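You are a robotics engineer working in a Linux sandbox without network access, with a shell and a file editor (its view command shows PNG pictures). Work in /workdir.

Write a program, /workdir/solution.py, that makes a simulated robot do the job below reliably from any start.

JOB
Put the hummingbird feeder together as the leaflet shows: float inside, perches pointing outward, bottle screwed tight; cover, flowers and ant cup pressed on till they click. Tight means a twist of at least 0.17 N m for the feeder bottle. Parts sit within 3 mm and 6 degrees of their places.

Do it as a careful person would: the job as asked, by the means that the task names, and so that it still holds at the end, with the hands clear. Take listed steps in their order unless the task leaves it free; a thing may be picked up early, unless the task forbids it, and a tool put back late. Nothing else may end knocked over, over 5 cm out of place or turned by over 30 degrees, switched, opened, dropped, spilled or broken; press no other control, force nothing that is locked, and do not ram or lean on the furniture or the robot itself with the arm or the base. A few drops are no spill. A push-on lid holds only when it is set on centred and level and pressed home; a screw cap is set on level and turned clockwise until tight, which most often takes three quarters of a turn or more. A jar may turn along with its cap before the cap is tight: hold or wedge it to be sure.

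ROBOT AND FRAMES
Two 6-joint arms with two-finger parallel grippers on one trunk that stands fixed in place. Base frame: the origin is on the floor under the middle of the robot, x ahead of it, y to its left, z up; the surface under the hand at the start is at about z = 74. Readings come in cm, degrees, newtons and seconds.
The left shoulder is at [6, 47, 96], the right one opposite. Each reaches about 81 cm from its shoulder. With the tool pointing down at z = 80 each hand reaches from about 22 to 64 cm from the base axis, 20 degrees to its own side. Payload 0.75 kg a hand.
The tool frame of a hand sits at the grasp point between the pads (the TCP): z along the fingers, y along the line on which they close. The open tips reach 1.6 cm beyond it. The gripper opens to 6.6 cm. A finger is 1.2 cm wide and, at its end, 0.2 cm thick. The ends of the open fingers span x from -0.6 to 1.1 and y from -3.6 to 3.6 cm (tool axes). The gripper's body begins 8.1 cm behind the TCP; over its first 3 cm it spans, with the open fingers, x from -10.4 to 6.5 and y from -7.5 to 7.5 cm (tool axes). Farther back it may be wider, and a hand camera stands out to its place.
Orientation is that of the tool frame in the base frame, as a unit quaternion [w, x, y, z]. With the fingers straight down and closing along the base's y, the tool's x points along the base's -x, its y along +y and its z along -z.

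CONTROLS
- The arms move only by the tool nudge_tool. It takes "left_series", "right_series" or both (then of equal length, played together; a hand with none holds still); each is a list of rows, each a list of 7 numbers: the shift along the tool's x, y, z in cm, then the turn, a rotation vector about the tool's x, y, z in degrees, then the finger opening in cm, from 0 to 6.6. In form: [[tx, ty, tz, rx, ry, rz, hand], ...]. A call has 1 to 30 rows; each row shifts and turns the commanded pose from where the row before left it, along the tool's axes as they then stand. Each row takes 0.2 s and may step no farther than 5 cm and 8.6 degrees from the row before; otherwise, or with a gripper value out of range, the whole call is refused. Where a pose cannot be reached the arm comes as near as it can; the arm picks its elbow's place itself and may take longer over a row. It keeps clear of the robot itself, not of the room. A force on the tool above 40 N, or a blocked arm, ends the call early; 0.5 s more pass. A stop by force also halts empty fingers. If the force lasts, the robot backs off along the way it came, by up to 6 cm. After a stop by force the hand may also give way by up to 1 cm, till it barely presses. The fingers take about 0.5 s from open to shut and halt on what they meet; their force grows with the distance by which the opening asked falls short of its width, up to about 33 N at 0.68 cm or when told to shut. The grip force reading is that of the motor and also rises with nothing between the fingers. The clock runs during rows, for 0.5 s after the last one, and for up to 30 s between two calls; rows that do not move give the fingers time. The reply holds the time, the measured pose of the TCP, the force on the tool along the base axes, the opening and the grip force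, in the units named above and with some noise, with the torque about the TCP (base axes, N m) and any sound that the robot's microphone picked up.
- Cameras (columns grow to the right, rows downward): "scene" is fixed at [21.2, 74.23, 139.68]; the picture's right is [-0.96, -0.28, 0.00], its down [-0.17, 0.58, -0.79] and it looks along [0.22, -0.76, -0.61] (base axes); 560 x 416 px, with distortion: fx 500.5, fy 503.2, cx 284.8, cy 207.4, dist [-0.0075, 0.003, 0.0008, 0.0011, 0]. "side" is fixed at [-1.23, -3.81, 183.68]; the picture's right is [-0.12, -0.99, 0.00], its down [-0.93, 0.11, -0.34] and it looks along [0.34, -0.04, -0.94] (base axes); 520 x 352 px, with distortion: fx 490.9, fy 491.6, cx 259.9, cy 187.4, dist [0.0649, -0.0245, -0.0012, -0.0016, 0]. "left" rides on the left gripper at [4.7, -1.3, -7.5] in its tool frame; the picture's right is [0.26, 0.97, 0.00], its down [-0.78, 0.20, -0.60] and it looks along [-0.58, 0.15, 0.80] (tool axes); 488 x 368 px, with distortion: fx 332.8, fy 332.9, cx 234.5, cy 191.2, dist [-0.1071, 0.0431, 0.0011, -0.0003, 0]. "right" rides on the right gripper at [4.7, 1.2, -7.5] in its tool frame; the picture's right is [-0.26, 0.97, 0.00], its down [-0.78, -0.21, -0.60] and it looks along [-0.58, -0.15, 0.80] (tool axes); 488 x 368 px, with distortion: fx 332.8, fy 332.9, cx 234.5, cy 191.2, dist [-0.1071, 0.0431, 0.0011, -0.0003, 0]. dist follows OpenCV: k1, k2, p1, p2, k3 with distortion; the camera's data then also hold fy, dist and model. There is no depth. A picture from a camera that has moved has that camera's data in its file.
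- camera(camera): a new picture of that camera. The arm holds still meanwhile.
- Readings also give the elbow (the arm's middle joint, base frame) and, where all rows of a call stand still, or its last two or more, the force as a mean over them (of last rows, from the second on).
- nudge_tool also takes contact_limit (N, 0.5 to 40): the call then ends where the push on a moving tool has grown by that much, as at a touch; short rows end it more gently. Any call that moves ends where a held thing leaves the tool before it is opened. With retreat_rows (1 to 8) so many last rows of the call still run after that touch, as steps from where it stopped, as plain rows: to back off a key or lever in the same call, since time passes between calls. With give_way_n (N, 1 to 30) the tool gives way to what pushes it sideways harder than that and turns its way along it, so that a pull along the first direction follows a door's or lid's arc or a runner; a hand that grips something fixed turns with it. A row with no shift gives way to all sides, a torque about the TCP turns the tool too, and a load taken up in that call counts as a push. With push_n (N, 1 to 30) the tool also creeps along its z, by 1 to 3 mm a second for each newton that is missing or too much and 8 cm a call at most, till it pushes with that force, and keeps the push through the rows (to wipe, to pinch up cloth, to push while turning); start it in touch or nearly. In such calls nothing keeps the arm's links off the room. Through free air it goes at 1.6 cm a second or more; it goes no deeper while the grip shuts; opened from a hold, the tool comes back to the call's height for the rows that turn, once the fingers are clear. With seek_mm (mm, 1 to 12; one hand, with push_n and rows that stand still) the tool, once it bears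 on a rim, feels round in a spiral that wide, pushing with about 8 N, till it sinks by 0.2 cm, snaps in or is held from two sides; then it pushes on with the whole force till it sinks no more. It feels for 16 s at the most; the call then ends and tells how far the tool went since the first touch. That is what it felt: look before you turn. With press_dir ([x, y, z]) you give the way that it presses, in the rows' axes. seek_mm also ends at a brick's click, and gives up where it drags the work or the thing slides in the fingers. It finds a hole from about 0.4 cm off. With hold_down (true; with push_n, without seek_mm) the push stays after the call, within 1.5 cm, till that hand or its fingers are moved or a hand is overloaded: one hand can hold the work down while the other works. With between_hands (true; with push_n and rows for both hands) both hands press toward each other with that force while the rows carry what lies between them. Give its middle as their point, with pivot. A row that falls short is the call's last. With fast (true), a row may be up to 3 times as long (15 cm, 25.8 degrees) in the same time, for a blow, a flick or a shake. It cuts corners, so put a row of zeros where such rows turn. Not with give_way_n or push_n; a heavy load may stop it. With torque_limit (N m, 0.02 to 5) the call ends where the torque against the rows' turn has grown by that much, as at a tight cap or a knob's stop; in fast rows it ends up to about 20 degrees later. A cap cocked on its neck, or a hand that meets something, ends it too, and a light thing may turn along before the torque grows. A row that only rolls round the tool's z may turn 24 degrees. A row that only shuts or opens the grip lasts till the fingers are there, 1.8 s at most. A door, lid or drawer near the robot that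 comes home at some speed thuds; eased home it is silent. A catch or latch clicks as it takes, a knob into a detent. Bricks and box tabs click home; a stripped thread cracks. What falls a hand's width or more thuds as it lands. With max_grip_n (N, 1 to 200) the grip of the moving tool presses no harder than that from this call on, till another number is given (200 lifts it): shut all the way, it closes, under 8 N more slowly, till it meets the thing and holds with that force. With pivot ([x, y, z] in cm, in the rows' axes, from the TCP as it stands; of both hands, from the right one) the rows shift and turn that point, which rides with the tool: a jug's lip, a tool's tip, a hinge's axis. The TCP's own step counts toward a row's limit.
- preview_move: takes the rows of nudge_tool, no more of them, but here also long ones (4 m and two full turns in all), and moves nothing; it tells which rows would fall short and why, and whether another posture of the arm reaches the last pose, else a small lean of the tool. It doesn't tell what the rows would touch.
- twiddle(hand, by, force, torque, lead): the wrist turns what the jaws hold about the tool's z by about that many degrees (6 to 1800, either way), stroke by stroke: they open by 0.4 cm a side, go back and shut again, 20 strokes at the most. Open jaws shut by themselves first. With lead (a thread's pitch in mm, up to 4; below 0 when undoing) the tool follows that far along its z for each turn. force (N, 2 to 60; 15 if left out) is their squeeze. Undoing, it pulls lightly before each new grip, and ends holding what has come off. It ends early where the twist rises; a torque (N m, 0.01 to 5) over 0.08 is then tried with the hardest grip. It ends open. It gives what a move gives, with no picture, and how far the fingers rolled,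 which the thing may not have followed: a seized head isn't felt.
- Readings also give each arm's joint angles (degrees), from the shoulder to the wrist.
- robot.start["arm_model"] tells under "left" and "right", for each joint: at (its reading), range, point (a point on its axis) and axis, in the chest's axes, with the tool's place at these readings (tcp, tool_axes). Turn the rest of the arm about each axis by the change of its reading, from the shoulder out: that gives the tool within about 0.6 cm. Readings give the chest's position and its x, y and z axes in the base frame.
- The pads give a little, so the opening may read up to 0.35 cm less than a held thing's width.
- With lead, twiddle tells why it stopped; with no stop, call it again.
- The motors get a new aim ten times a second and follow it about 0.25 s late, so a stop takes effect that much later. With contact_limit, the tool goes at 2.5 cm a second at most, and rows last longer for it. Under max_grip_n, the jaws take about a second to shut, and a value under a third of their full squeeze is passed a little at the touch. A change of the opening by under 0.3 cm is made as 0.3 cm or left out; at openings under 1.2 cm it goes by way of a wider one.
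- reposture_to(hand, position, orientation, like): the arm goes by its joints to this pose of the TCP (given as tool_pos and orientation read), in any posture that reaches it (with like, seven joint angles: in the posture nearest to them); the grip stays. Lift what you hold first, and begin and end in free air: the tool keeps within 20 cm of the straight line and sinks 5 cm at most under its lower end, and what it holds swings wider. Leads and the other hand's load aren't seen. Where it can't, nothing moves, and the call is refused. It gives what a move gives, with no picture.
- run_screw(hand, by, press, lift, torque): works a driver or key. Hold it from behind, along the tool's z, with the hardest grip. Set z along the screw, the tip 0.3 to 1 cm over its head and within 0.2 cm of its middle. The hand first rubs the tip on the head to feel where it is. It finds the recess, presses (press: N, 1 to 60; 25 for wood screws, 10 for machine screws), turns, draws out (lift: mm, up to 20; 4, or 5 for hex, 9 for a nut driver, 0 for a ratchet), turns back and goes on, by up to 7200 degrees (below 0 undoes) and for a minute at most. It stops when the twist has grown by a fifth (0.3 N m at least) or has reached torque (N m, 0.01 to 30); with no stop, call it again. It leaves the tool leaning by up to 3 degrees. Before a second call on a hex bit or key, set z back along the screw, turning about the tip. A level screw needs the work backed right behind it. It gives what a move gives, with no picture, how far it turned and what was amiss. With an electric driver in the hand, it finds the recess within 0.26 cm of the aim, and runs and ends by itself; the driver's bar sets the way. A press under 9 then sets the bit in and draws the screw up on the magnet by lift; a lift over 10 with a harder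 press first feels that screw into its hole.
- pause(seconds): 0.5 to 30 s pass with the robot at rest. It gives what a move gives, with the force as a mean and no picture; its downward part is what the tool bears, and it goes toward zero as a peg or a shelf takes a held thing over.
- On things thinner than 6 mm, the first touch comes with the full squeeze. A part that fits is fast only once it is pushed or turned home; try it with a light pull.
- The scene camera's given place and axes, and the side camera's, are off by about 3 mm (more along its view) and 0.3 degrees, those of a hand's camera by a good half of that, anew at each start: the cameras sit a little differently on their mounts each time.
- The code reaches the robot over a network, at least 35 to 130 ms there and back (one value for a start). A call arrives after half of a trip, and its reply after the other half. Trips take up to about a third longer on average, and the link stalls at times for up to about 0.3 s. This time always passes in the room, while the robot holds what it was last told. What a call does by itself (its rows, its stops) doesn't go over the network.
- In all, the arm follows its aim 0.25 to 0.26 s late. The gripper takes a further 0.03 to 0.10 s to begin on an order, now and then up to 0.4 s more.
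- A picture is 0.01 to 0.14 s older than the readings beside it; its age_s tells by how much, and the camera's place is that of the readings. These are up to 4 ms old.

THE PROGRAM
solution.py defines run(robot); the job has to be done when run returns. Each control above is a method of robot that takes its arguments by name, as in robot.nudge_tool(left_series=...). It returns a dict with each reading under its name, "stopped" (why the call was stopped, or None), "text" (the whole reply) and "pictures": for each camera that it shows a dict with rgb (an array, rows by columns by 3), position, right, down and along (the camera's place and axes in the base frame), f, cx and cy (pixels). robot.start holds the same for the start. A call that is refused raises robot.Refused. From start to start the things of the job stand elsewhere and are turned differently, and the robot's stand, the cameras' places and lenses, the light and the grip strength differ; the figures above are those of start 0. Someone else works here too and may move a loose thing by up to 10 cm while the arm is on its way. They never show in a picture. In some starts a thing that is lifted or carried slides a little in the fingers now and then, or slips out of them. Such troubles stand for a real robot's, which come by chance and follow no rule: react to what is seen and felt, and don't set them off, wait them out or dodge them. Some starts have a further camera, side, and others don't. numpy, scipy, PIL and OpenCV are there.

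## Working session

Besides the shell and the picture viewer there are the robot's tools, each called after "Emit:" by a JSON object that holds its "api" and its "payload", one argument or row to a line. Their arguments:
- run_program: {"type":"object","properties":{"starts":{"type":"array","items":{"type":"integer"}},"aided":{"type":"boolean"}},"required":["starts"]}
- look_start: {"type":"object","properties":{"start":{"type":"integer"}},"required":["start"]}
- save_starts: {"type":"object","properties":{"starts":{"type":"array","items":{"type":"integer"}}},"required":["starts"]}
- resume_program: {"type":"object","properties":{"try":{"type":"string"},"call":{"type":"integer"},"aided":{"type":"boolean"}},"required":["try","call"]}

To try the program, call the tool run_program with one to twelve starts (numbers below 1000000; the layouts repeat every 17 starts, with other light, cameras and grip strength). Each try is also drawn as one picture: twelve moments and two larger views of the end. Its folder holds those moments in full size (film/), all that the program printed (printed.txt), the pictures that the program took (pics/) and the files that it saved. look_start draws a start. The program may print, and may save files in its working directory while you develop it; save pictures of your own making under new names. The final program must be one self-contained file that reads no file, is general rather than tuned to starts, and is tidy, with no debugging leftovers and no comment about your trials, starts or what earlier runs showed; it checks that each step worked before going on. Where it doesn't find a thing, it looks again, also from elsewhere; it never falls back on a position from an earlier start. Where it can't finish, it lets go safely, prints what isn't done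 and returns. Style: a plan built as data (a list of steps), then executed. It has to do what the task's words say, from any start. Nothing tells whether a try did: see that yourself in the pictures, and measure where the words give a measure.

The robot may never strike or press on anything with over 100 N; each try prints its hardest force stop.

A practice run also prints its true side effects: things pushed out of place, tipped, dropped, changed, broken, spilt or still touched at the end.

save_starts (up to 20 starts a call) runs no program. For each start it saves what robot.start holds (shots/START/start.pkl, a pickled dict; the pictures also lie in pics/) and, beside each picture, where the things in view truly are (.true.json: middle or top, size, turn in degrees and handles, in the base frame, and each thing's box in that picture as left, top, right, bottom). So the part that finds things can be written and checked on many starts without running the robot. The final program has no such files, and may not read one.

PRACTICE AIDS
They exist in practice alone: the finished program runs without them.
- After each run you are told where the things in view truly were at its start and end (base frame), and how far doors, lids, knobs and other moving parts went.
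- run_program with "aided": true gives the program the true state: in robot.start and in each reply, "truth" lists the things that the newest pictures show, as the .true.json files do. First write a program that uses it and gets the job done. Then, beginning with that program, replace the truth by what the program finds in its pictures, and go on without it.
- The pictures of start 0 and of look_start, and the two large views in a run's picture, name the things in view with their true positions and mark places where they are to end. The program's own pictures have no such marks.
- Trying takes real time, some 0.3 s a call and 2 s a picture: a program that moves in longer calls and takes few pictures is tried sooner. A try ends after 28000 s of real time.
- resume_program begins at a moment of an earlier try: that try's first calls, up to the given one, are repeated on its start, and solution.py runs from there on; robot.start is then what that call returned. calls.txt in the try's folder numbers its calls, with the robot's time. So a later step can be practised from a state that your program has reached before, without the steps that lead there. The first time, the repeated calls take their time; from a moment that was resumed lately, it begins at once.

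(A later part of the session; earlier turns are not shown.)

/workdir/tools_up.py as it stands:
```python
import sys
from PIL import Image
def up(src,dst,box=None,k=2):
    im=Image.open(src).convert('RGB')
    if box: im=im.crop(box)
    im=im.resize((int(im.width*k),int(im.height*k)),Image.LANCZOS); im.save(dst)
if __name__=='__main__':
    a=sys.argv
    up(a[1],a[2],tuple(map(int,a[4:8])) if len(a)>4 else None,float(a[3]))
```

View /workdir/view/a.png

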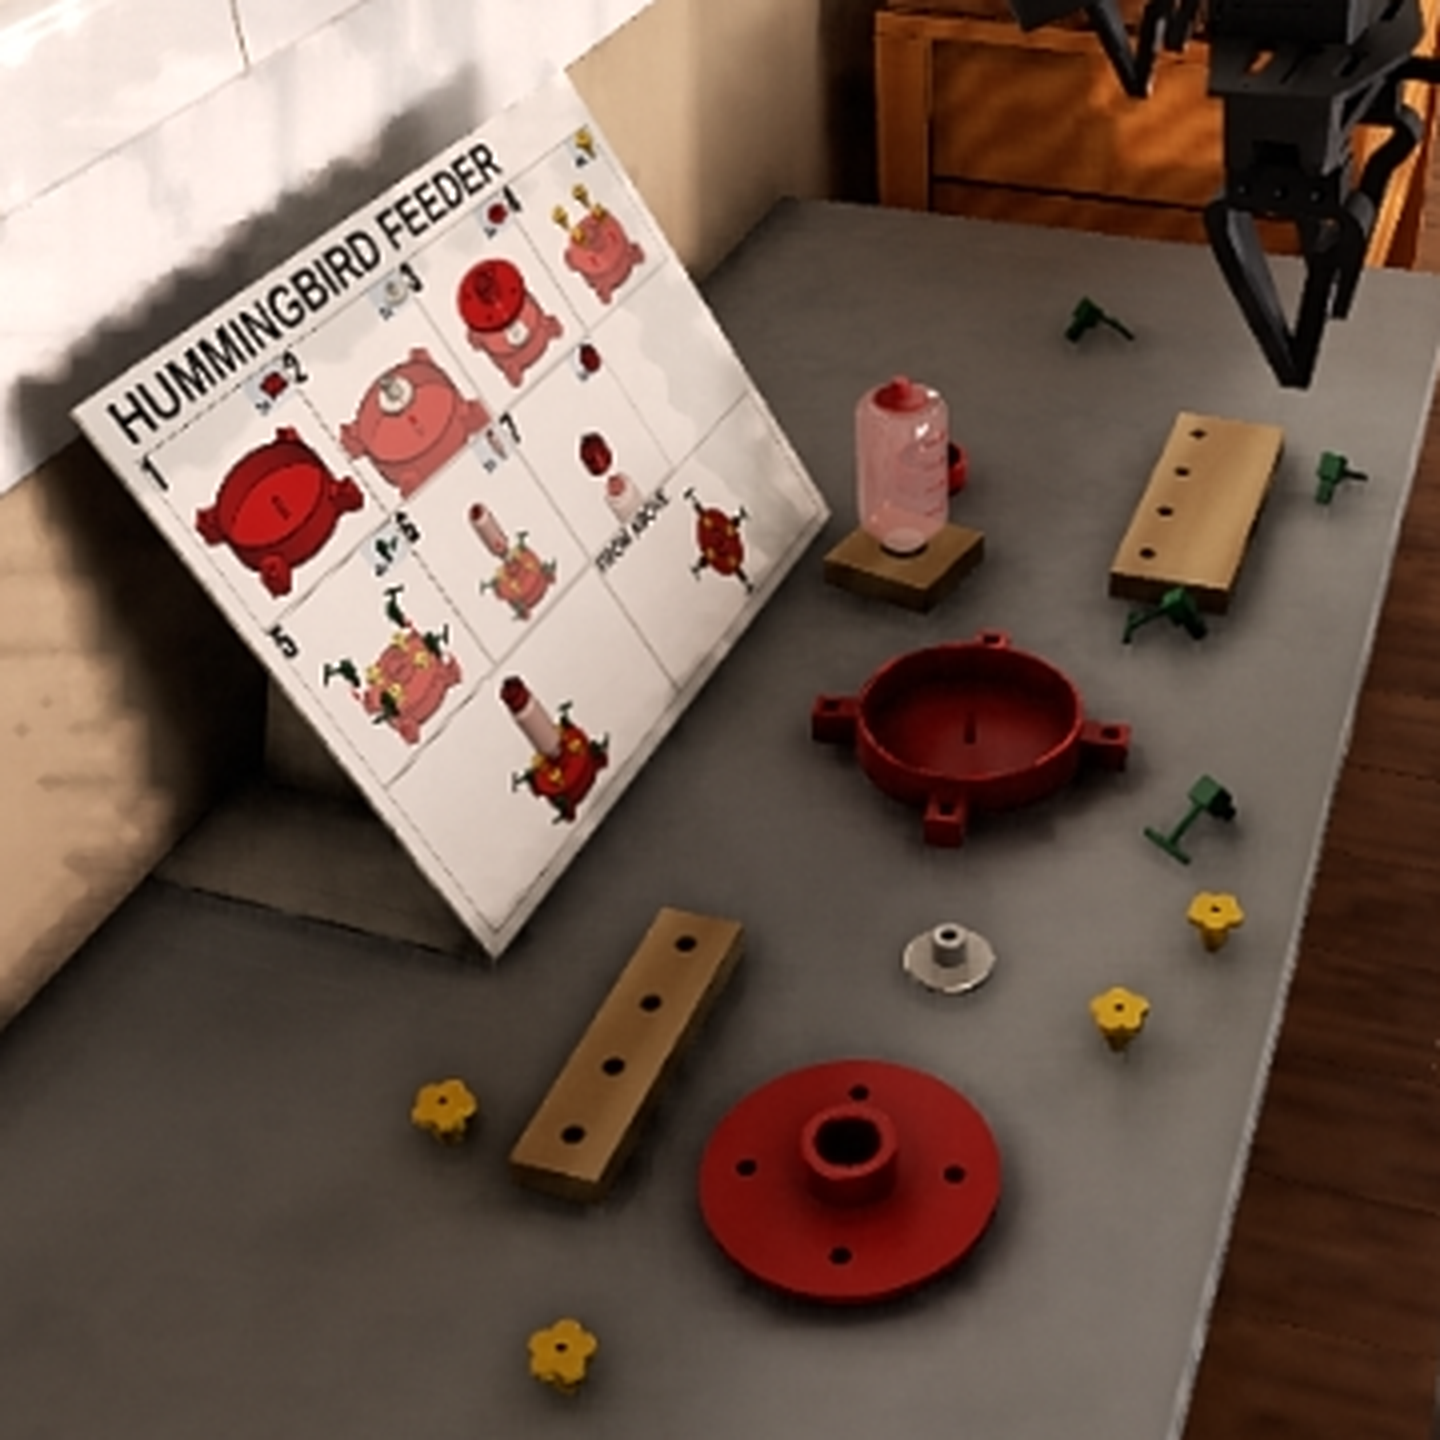

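View /workdir/view/b.png

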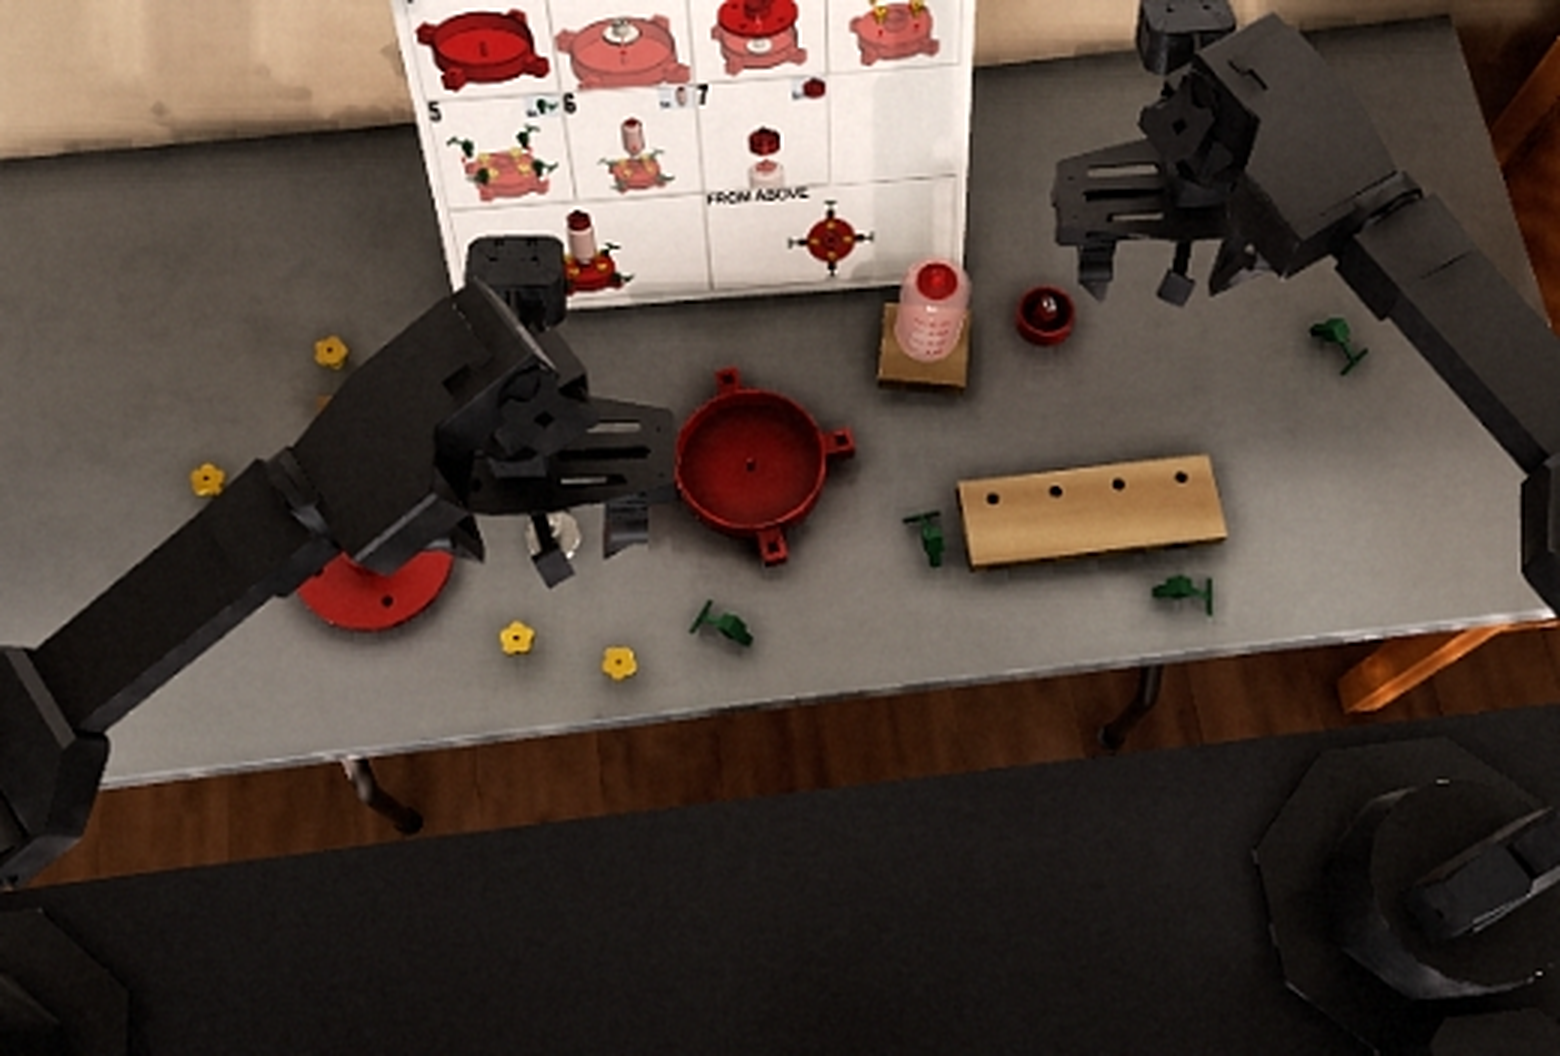

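View /workdir/view/c.png

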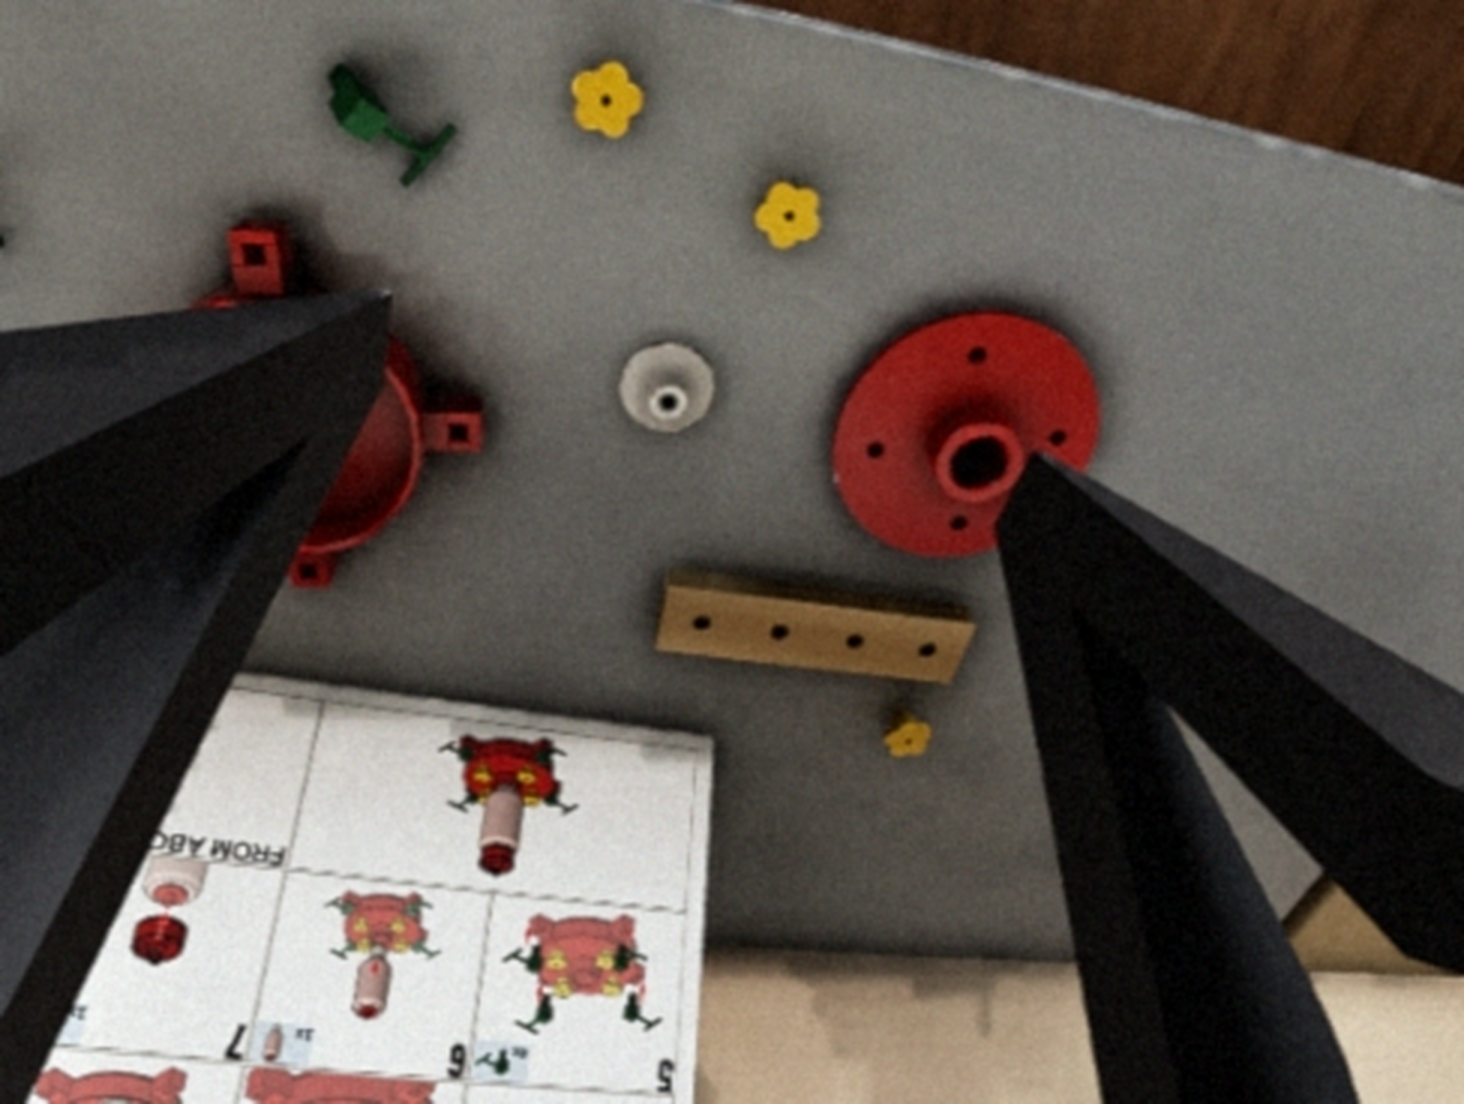

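```bash
cd /workdir && python3 - <<'E'
from PIL import Image
for cam,w,h in (('side',520,352),('scene',560,416)):
  for part,rng in enumerate((range(0,9),range(9,17))):
    M=Image.new('RGB',(w*3,h*3))
    for i,s in enumerate(rng):
        M.paste(Image.open(f'shots/{s}/pics/000_{cam}.png').resize((w,h)),((i%3)*w,(i//3)*h))
    M.save(f'view/m_{cam}{part}.png')
import pickle
for s in range(17):
    st=pickle.load(open(f'/workdir/shots/{s}/start.pkl','rb'))
    print(s,[(c,p['rgb'].shape,p['f'],p['position'].round(0).tolist()) for c,p in st['pictures'].items()], st['left_orientation'],st['right_orientation'])
E
```

```text
0 [('scene', (416, 560, 3), 500.5, [21.0, 74.0, 140.0]), ('right', (368, 488, 3), 332.8, [38.0, -31.0, 111.0]), ('left', (368, 488, 3), 332.8, [24.0, 4.0, 115.0]), ('side', (352, 520, 3), 490.9, [-1.0, -4.0, 184.0])] [-0.002, 0.002, 1.0, 0.007] [-0.007, -0.001, 1.0, -0.001]
1 [('scene', (416, 560, 3), 492.9, [-22.0, -43.0, 142.0]), ('right', (368, 488, 3), 332.8, [23.0, -7.0, 113.0]), ('left', (368, 488, 3), 332.8, [30.0, 22.0, 112.0]), ('side', (352, 520, 3), 490.9, [44.0, 3.0, 219.0])] [-0.005, 0.001, 1.0, 0.005] [-0.003, -0.003, 1.0, -0.005]
2 [('scene', (416, 560, 3), 552.9, [-29.0, 68.0, 190.0]), ('right', (368, 488, 3), 332.8, [34.0, -14.0, 103.0]), ('left', (368, 488, 3), 332.8, [32.0, 19.0, 109.0]), ('side', (352, 520, 3), 390.2, [50.0, 2.0, 188.0])] [-0.005, 0.002, 1.0, 0.005] [-0.005, -0.003, 1.0, -0.006]
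3 [('scene', (416, 560, 3), 552.9, [-21.0, -65.0, 182.0]), ('right', (368, 488, 3), 332.8, [24.0, 0.0, 103.0]), ('left', (368, 488, 3), 332.8, [31.0, 31.0, 114.0]), ('side', (352, 520, 3), 490.9, [14.0, 1.0, 184.0])] [-0.006, 0.0, 1.0, 0.003] [-0.003, -0.003, 1.0, -0.007]
4 [('scene', (416, 560, 3), 507.3, [70.0, 93.0, 176.0]), ('right', (368, 488, 3), 332.8, [31.0, -21.0, 110.0]), ('left', (368, 488, 3), 332.8, [24.0, 4.0, 113.0]), ('side', (352, 520, 3), 490.9, [10.0, 29.0, 181.0])] [-0.004, 0.002, 1.0, 0.008] [-0.005, -0.002, 1.0, -0.004]
5 [('scene', (416, 560, 3), 429.0, [23.0, 66.0, 158.0]), ('right', (368, 488, 3), 332.8, [30.0, -7.0, 107.0]), ('left', (368, 488, 3), 332.8, [32.0, 25.0, 109.0]), ('side', (352, 520, 3), 490.9, [5.0, 22.0, 212.0])] [-0.007, 0.002, 1.0, 0.005] [-0.004, -0.002, 1.0, -0.006]
6 [('scene', (416, 560, 3), 417.4, [61.0, -83.0, 142.0]), ('right', (368, 488, 3), 332.8, [31.0, -20.0, 108.0]), ('left', (368, 488, 3), 332.8, [30.0, 7.0, 108.0]), ('side', (352, 520, 3), 489.3, [-2.0, 14.0, 217.0])] [-0.004, 0.001, 1.0, 0.007] [-0.005, 0.002, 1.0, -0.004]
7 [('scene', (416, 560, 3), 479.8, [56.0, 84.0, 142.0]), ('right', (368, 488, 3), 332.8, [30.0, -4.0, 111.0]), ('left', (368, 488, 3), 332.8, [37.0, 31.0, 115.0]), ('side', (352, 520, 3), 440.7, [13.0, -11.0, 178.0])] [-0.006, 0.001, 1.0, 0.003] [-0.004, -0.003, 1.0, -0.007]
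8 [('scene', (416, 560, 3), 552.9, [77.0, 96.0, 234.0]), ('right', (368, 488, 3), 332.8, [28.0, -13.0, 109.0]), ('left', (368, 488, 3), 332.8, [38.0, 21.0, 106.0]), ('side', (352, 520, 3), 423.4, [15.0, -7.0, 190.0])] [-0.007, 0.001, 1.0, 0.003] [-0.005, -0.002, 1.0, -0.006]
9 [('scene', (416, 560, 3), 415.0, [-12.0, -21.0, 160.0]), ('right', (368, 488, 3), 332.8, [31.0, -1.0, 106.0]), ('left', (368, 488, 3), 332.8, [35.0, 33.0, 110.0]), ('side', (352, 520, 3), 299.7, [46.0, 43.0, 181.0])] [-0.006, 0.001, 1.0, 0.003] [-0.004, -0.002, 1.0, -0.008]
10 [('scene', (416, 560, 3), 552.9, [-4.0, -10.0, 213.0]), ('right', (368, 488, 3), 332.8, [27.0, -15.0, 113.0]), ('left', (368, 488, 3), 332.8, [22.0, 10.0, 115.0]), ('side', (352, 520, 3), 368.9, [55.0, 26.0, 181.0])] [-0.003, 0.002, 1.0, 0.007] [-0.004, -0.003, 1.0, -0.006]
11 [('scene', (416, 560, 3), 478.1, [14.0, 85.0, 141.0]), ('right', (368, 488, 3), 332.8, [27.0, -14.0, 112.0]), ('left', (368, 488, 3), 332.8, [32.0, 19.0, 113.0]), ('side', (352, 520, 3), 364.9, [50.0, 3.0, 186.0])] [-0.006, 0.001, 1.0, 0.005] [-0.003, -0.002, 1.0, -0.007]
12 [('scene', (416, 560, 3), 395.0, [14.0, -72.0, 143.0]), ('right', (368, 488, 3), 332.8, [28.0, -11.0, 107.0]), ('left', (368, 488, 3), 332.8, [31.0, 20.0, 107.0]), ('side', (352, 520, 3), 452.5, [55.0, 5.0, 188.0])] [-0.005, 0.0, 1.0, 0.003] [-0.005, -0.002, 1.0, -0.006]
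13 [('scene', (416, 560, 3), 552.9, [-15.0, 69.0, 191.0]), ('right', (368, 488, 3), 332.8, [28.0, -11.0, 111.0]), ('left', (368, 488, 3), 332.8, [38.0, 23.0, 107.0]), ('side', (352, 520, 3), 397.1, [9.0, 8.0, 182.0])] [-0.007, 0.001, 1.0, 0.005] [-0.003, -0.002, 1.0, -0.006]
14 [('scene', (416, 560, 3), 428.0, [65.0, -60.0, 160.0]), ('right', (368, 488, 3), 332.8, [28.0, -13.0, 111.0]), ('left', (368, 488, 3), 332.8, [32.0, 18.0, 107.0]), ('side', (352, 520, 3), 432.8, [1.0, 26.0, 183.0])] [-0.005, 0.001, 1.0, 0.005] [-0.005, -0.002, 1.0, -0.005]
15 [('scene', (416, 560, 3), 439.7, [62.0, -60.0, 156.0]), ('right', (368, 488, 3), 332.8, [24.0, -3.0, 112.0]), ('left', (368, 488, 3), 332.8, [32.0, 18.0, 107.0]), ('side', (352, 520, 3), 385.7, [5.0, 13.0, 187.0])] [-0.006, 0.002, 1.0, 0.005] [-0.004, -0.003, 1.0, -0.008]
16 [('scene', (416, 560, 3), 552.9, [60.0, -101.0, 157.0]), ('right', (368, 488, 3), 332.8, [24.0, -1.0, 103.0]), ('left', (368, 488, 3), 332.8, [29.0, 30.0, 108.0]), ('side', (352, 520, 3), 490.9, [-27.0, -93.0, 215.0])] [-0.005, 0.001, 1.0, 0.004] [-0.004, -0.003, 1.0, -0.008]
```

View /workdir/view/m_side0.png

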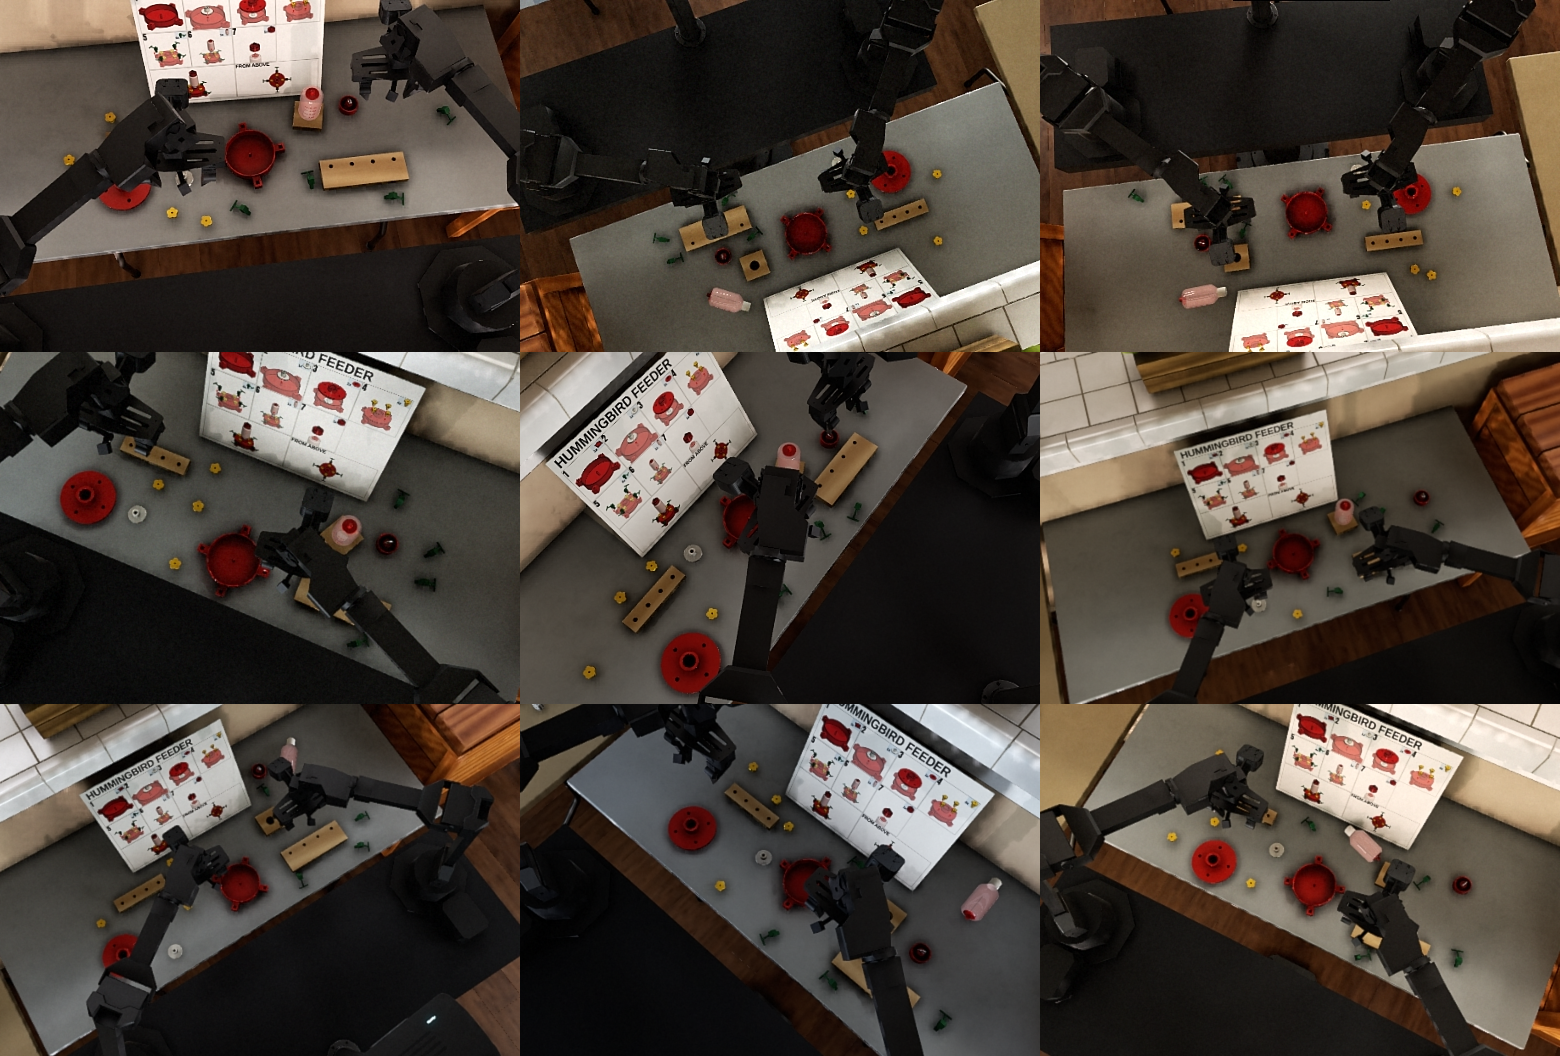

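View /workdir/view/m_side1.png

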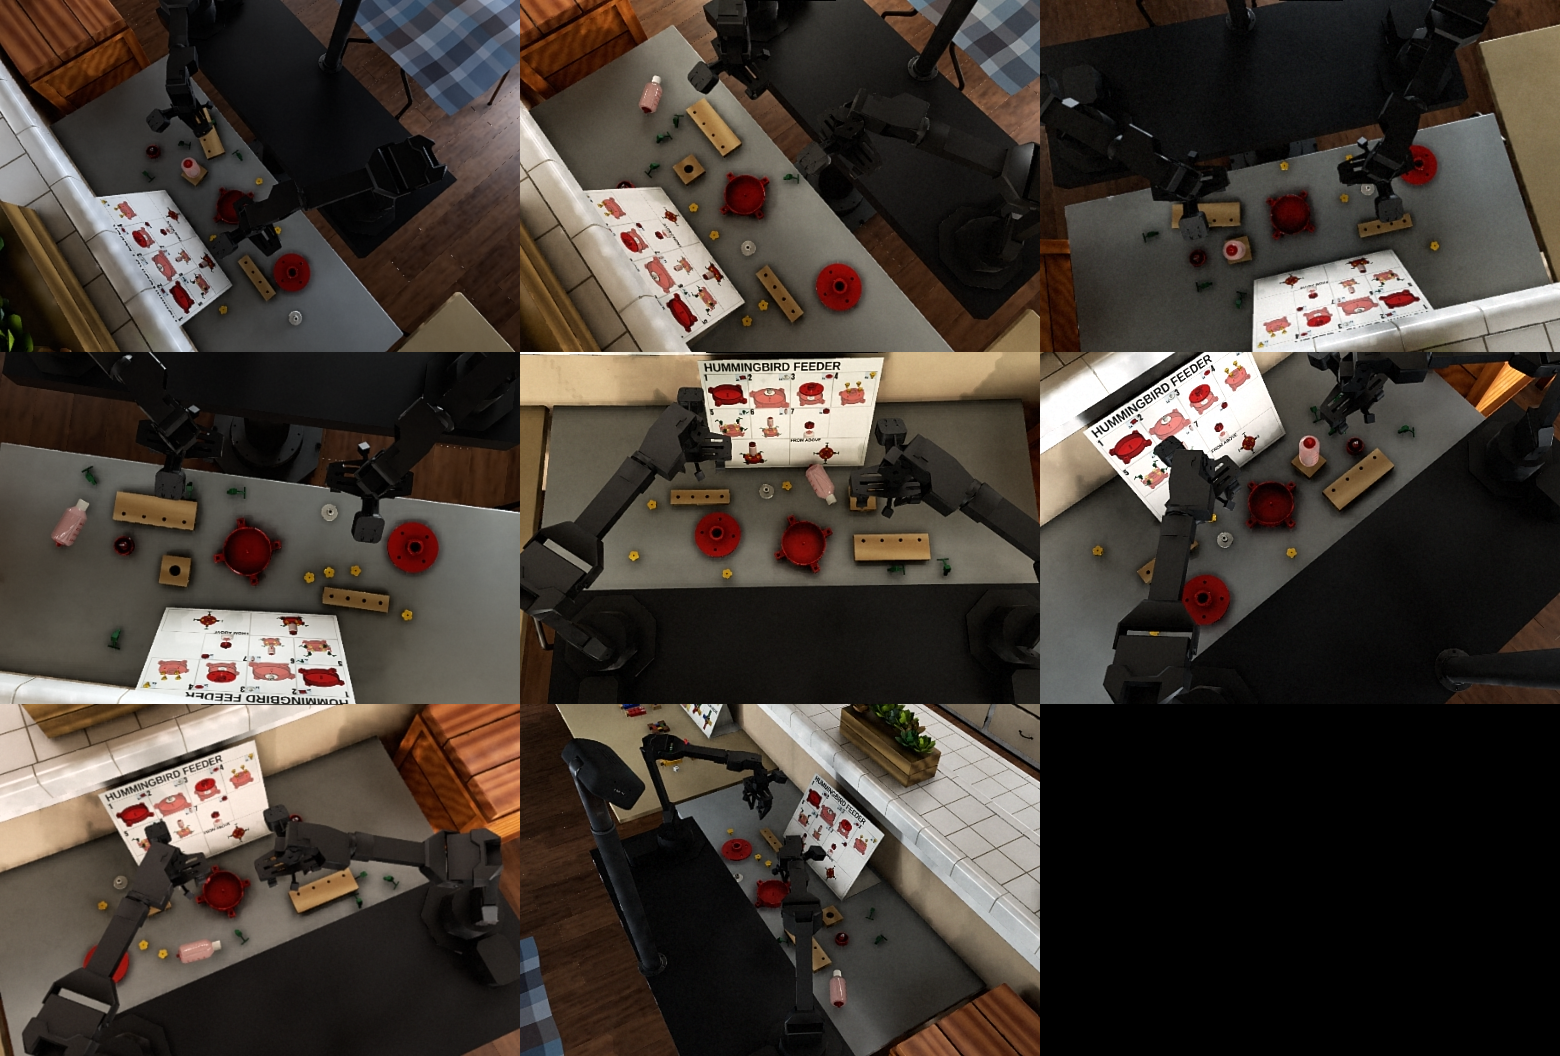

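View /workdir/view/m_scene0.png

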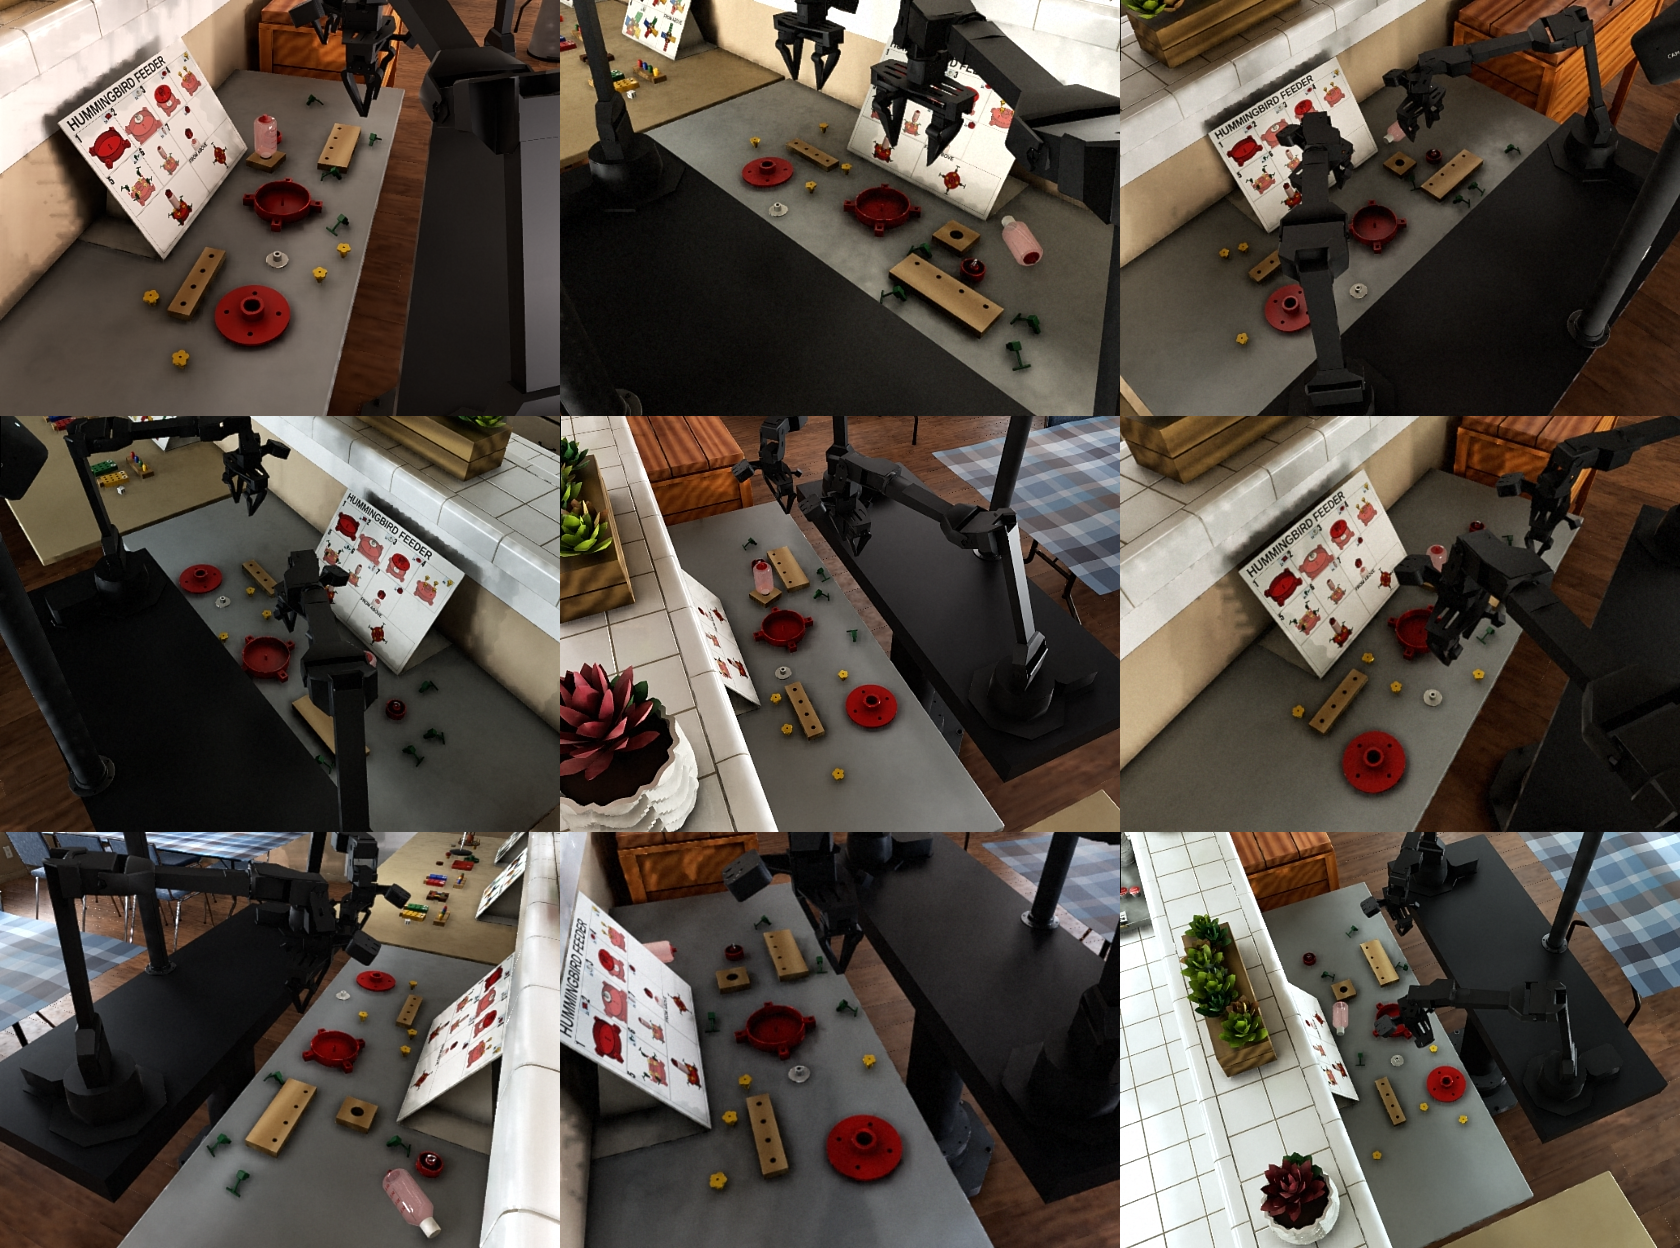

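View /workdir/view/m_scene1.png

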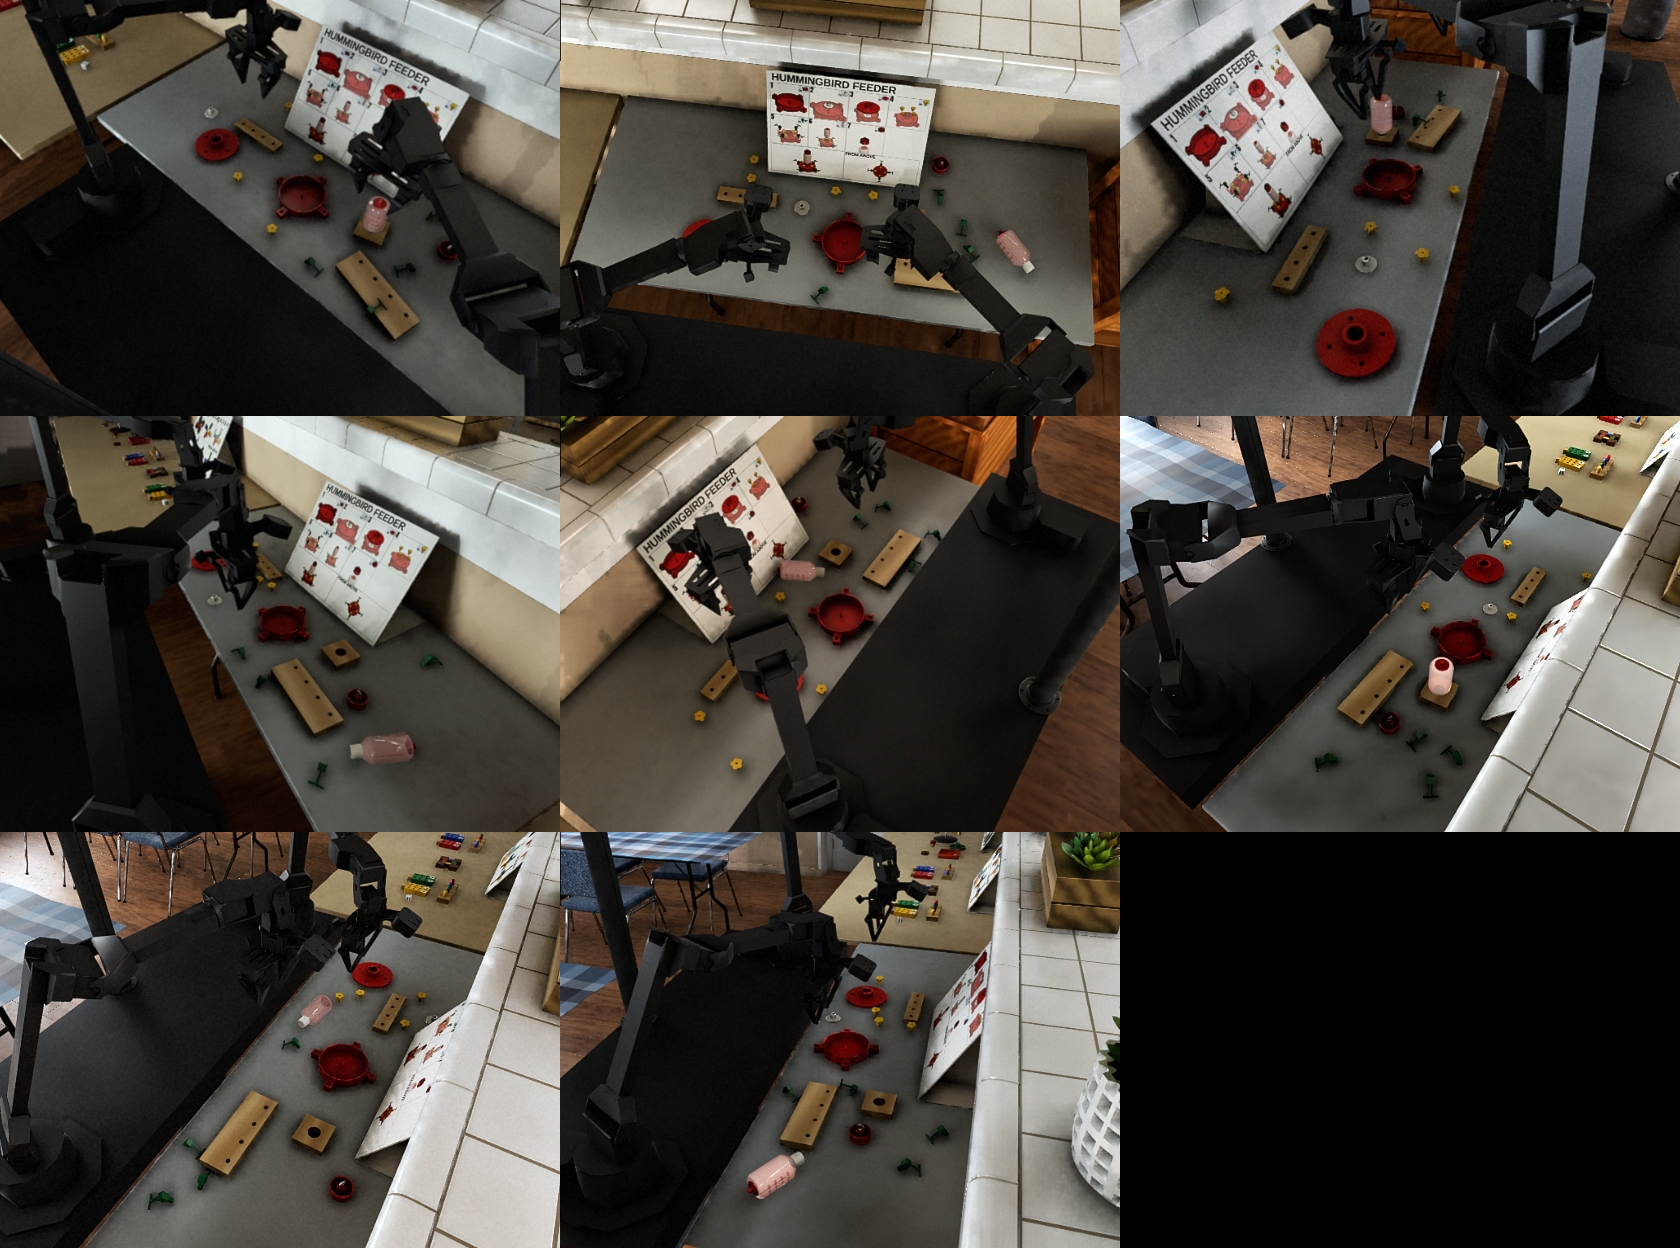

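```bash
cd /workdir
cat > solution.py <<'E'
import numpy as np, time, os, sys
def run(robot):
    print(os.getcwd(), os.listdir('.'), os.cpu_count(), sys.version)
    print([a for a in dir(robot) if not a.startswith('_')])
    print(robot.start.keys())
    def show(n,r,t):
        print('-----',n,round(time.time()-t,2),list(r['pictures']) if 'pictures' in r else None,[k for k in r if k not in robot.start]); print(r['text'])
    t=time.time(); r=robot.nudge_tool(left_series=[[0,0,0,0,0,0,6.6]]); show('zero',r,t)
    t=time.time(); r=robot.nudge_tool(left_series=[[0,0,2,0,0,0,6.6]]*3); show('down6',r,t)
    t=time.time(); r=robot.nudge_tool(left_series=[[0,0,0,0,0,0,6.6]]*3); show('zero',r,t)
    t=time.time(); r=robot.camera(camera='left'); show('cam',r,t)
    print(r.get('truth'))
    t=time.time(); r=robot.preview_move(left_series=[[-10,0,10,0,0,0,6.6],[0,0,0,0,80,0,6.6],[0,0,60,0,0,0,6.6]]); show('prev',r,t); print({k:v for k,v in r.items() if k not in ('text','pictures')})
    t=time.time(); r=robot.pause(seconds=1); show('pause',r,t)
    t=time.time(); r=robot.nudge_tool(left_series=[[0,0,0,0,0,0,0]]*3); show('shut',r,t)
    t=time.time(); r=robot.camera(camera='left'); show('cam',r,t)
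    t=time.time(); a=np.random.rand(1000,1000); b=a@a; print('matmul',time.time()-t)
E
```

```text
(no output)
```

Emit:
{"api": "run_program", "payload": {
  "starts": [0],
  "aided": true
}}

```text
start 0: the program ran to its end; ended at 7 s after 8 calls; force stops 0; side effects: none; picture: runs/002_start0/film.png
truly, at the start (base frame, cm): feeder base middle [45.8, -6.9, 75.3], turned -83.0 degrees; feeder float middle [41.9, 9.2, 74.9], turned 128.0 degrees; feeder perch middle [31.2, -39.0, 74.5], turned -101.0 degrees; feeder perch middle [37.9, -20.2, 74.5], turned 6.0 degrees; feeder perch middle [50.9, -55.8, 74.5], turned -142.0 degrees; feeder perch middle [32.6, -3.4, 74.5], turned 55.0 degrees; feeder cover middle [41.9, 23.2, 75.5], turned 104.0 degrees; feeder flower middle [48.9, 35.3, 75.2], turned 138.0 degrees; feeder flower middle [59.0, 25.7, 75.2], turned 126.0 degrees; feeder flower middle [30.3, 4.8, 75.2], turned 102.0 degrees; feeder flower middle [33.2, 12.2, 75.2], turned -74.0 degrees; feeder bottle middle [54.4, -22.3, 80.3], turned -103.0 degrees; ant cup middle [56.1, -32.6, 75.9], turned 24.0 degrees; perch block middle [38.5, -33.0, 74.9], turned -90.0 degrees; bottle block middle [54.4, -22.3, 74.9], turned -103.0 degrees; flower block middle [53.5, 19.0, 74.8], turned -90.0 degrees
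truly, at the end (base frame, cm): feeder base middle [45.8, -6.9, 75.3], turned -83.0 degrees; feeder float middle [41.9, 9.2, 74.9], turned 128.0 degrees; feeder perch middle [31.2, -39.0, 74.5], turned -101.0 degrees; feeder perch middle [37.9, -20.2, 74.5], turned 6.0 degrees; feeder perch middle [50.9, -55.8, 74.5], turned -142.0 degrees; feeder perch middle [32.6, -3.4, 74.5], turned 55.0 degrees; feeder cover middle [41.9, 23.2, 75.5], turned 104.0 degrees; feeder flower middle [48.9, 35.3, 75.2], turned 138.0 degrees; feeder flower middle [59.0, 25.7, 75.2], turned 126.0 degrees; feeder flower middle [30.3, 4.8, 75.2], turned 102.0 degrees; feeder flower middle [33.2, 12.2, 75.2], turned -74.0 degrees; feeder bottle middle [54.4, -22.3, 80.3], turned -103.0 degrees; ant cup middle [56.1, -32.6, 75.9], turned 24.0 degrees; perch block middle [38.5, -33.0, 74.9], turned -90.0 degrees; bottle block middle [54.4, -22.3, 74.9], turned -103.0 degrees; flower block middle [53.5, 19.0, 74.8], turned -90.0 degrees
ottle', 'centre': [54.4, -22.3, 80.3], 'size': [5.2, 5.2, 12.7], 'yaw': -103.0, 'tilt': 0, 'foot_top_z': [74.0, 86.7]}, {'name': 'ant cup', 'centre': [56.1, -32.6, 75.9], 'size': [4.6, 4.6, 3.8], 'yaw': 24.0, 'tilt': 0, 'foot_top_z': [74.0, 77.8]}, {'name': 'perch block', 'centre': [38.5, -33.0, 74.9], 'size': [20.0, 7.0, 1.8], 'yaw': -90.0, 'tilt': 0, 'foot_top_z': [74.0, 75.8]}, {'name': 'bottle block', 'centre': [54.4, -22.3, 74.9], 'size': [7.0, 7.0, 1.8], 'yaw': -103.0, 'tilt': 0, 'foot_top_z': [74.0, 75.8]}, {'name': 'flower block', 'centre': [53.5, 19.0, 74.8], 'size': [16.0, 4.0, 1.6], 'yaw': -90.0, 'tilt': 0, 'foot_top_z': [74.0, 75.6]}]}
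----- pause 1.75 [] ['left_mean force', 'right_mean force']
clock: 5.4
left_tool_pos: [28.5, 4.85, 100.5]
left_orientation: [-0.006, 0.002, 1.0, 0.013]
left_force: [2.2, -3.2, 1.0]
left_mean force: [2.08, -3.84, 0.65]
left_ft_torque: [0.04, 0.05, 0.01]
left_finger_gap: 6.59
left_grasp_force: 0.0
left_joint angles: [61.9, 25.7, 0.0, 64.3, -0.1, 91.7, 61.7]
left_elbow: [14.6, 30.82, 120.5]
right_tool_pos: [42.99, -32.73, 103.19]
right_orientation: [-0.007, -0.001, 1.0, -0.001]
right_force: [-1.0, -0.7, 0.0]
right_mean force: [-0.44, -0.21, -0.17]
right_ft_torque: [0.05, -0.03, 0.04]
right_finger_gap: 6.59
right_grasp_force: 0.0
right_joint angles: [21.0, 7.8, 0.0, 85.5, 0.2, 87.5, 20.8]
right_elbow: [15.29, -43.4, 124.91]
chest position: [-0.01, 0.0, 95.99]
chest axes: [[1.0, 0.0, 0.0], [0.0, 1.0, 0.0], [0.0, 0.0, 1.0]]
----- shut 1.96 [] ['left_mean force', 'right_mean force', "left joints allow a turn about the tool's z of"]
clock: 7.1
left_tool_pos: [28.51, 4.87, 100.53]
left_orientation: [-0.006, 0.002, 1.0, 0.013]
left_force: [1.2, -2.5, 0.6]
left_mean force: [1.56, -2.64, 0.28]
left_ft_torque: [0.02, -0.02, 0.01]
left_finger_gap: 0.0
left_grasp_force: 25.6
left_joint angles: [61.9, 25.6, 0.0, 64.3, -0.1, 91.7, 61.7]
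left_elbow: [14.6, 30.82, 120.5]
right_tool_pos: [42.99, -32.73, 103.19]
right_orientation: [-0.007, -0.001, 1.0, -0.001]
right_force: [0.6, 0.4, -0.5]
right_mean force: [-0.31, -0.17, -0.48]
right_ft_torque: [0.03, -0.06, -0.02]
right_finger_gap: 6.59
right_grasp_force: 0.1
right_joint angles: [21.0, 7.8, 0.0, 85.5, 0.2, 87.5, 20.8]
right_elbow: [15.29, -43.4, 124.91]
left joints allow a turn about the tool's z of: [230.0, -110.0]
chest position: [-0.01, 0.0, 95.99]
chest axes: [[1.0, 0.0, 0.0], [0.0, 1.0, 0.0], [0.0, 0.0, 1.0]]
----- cam 0.98 ['left'] ['taken']
taken
matmul 0.059919118881225586
```

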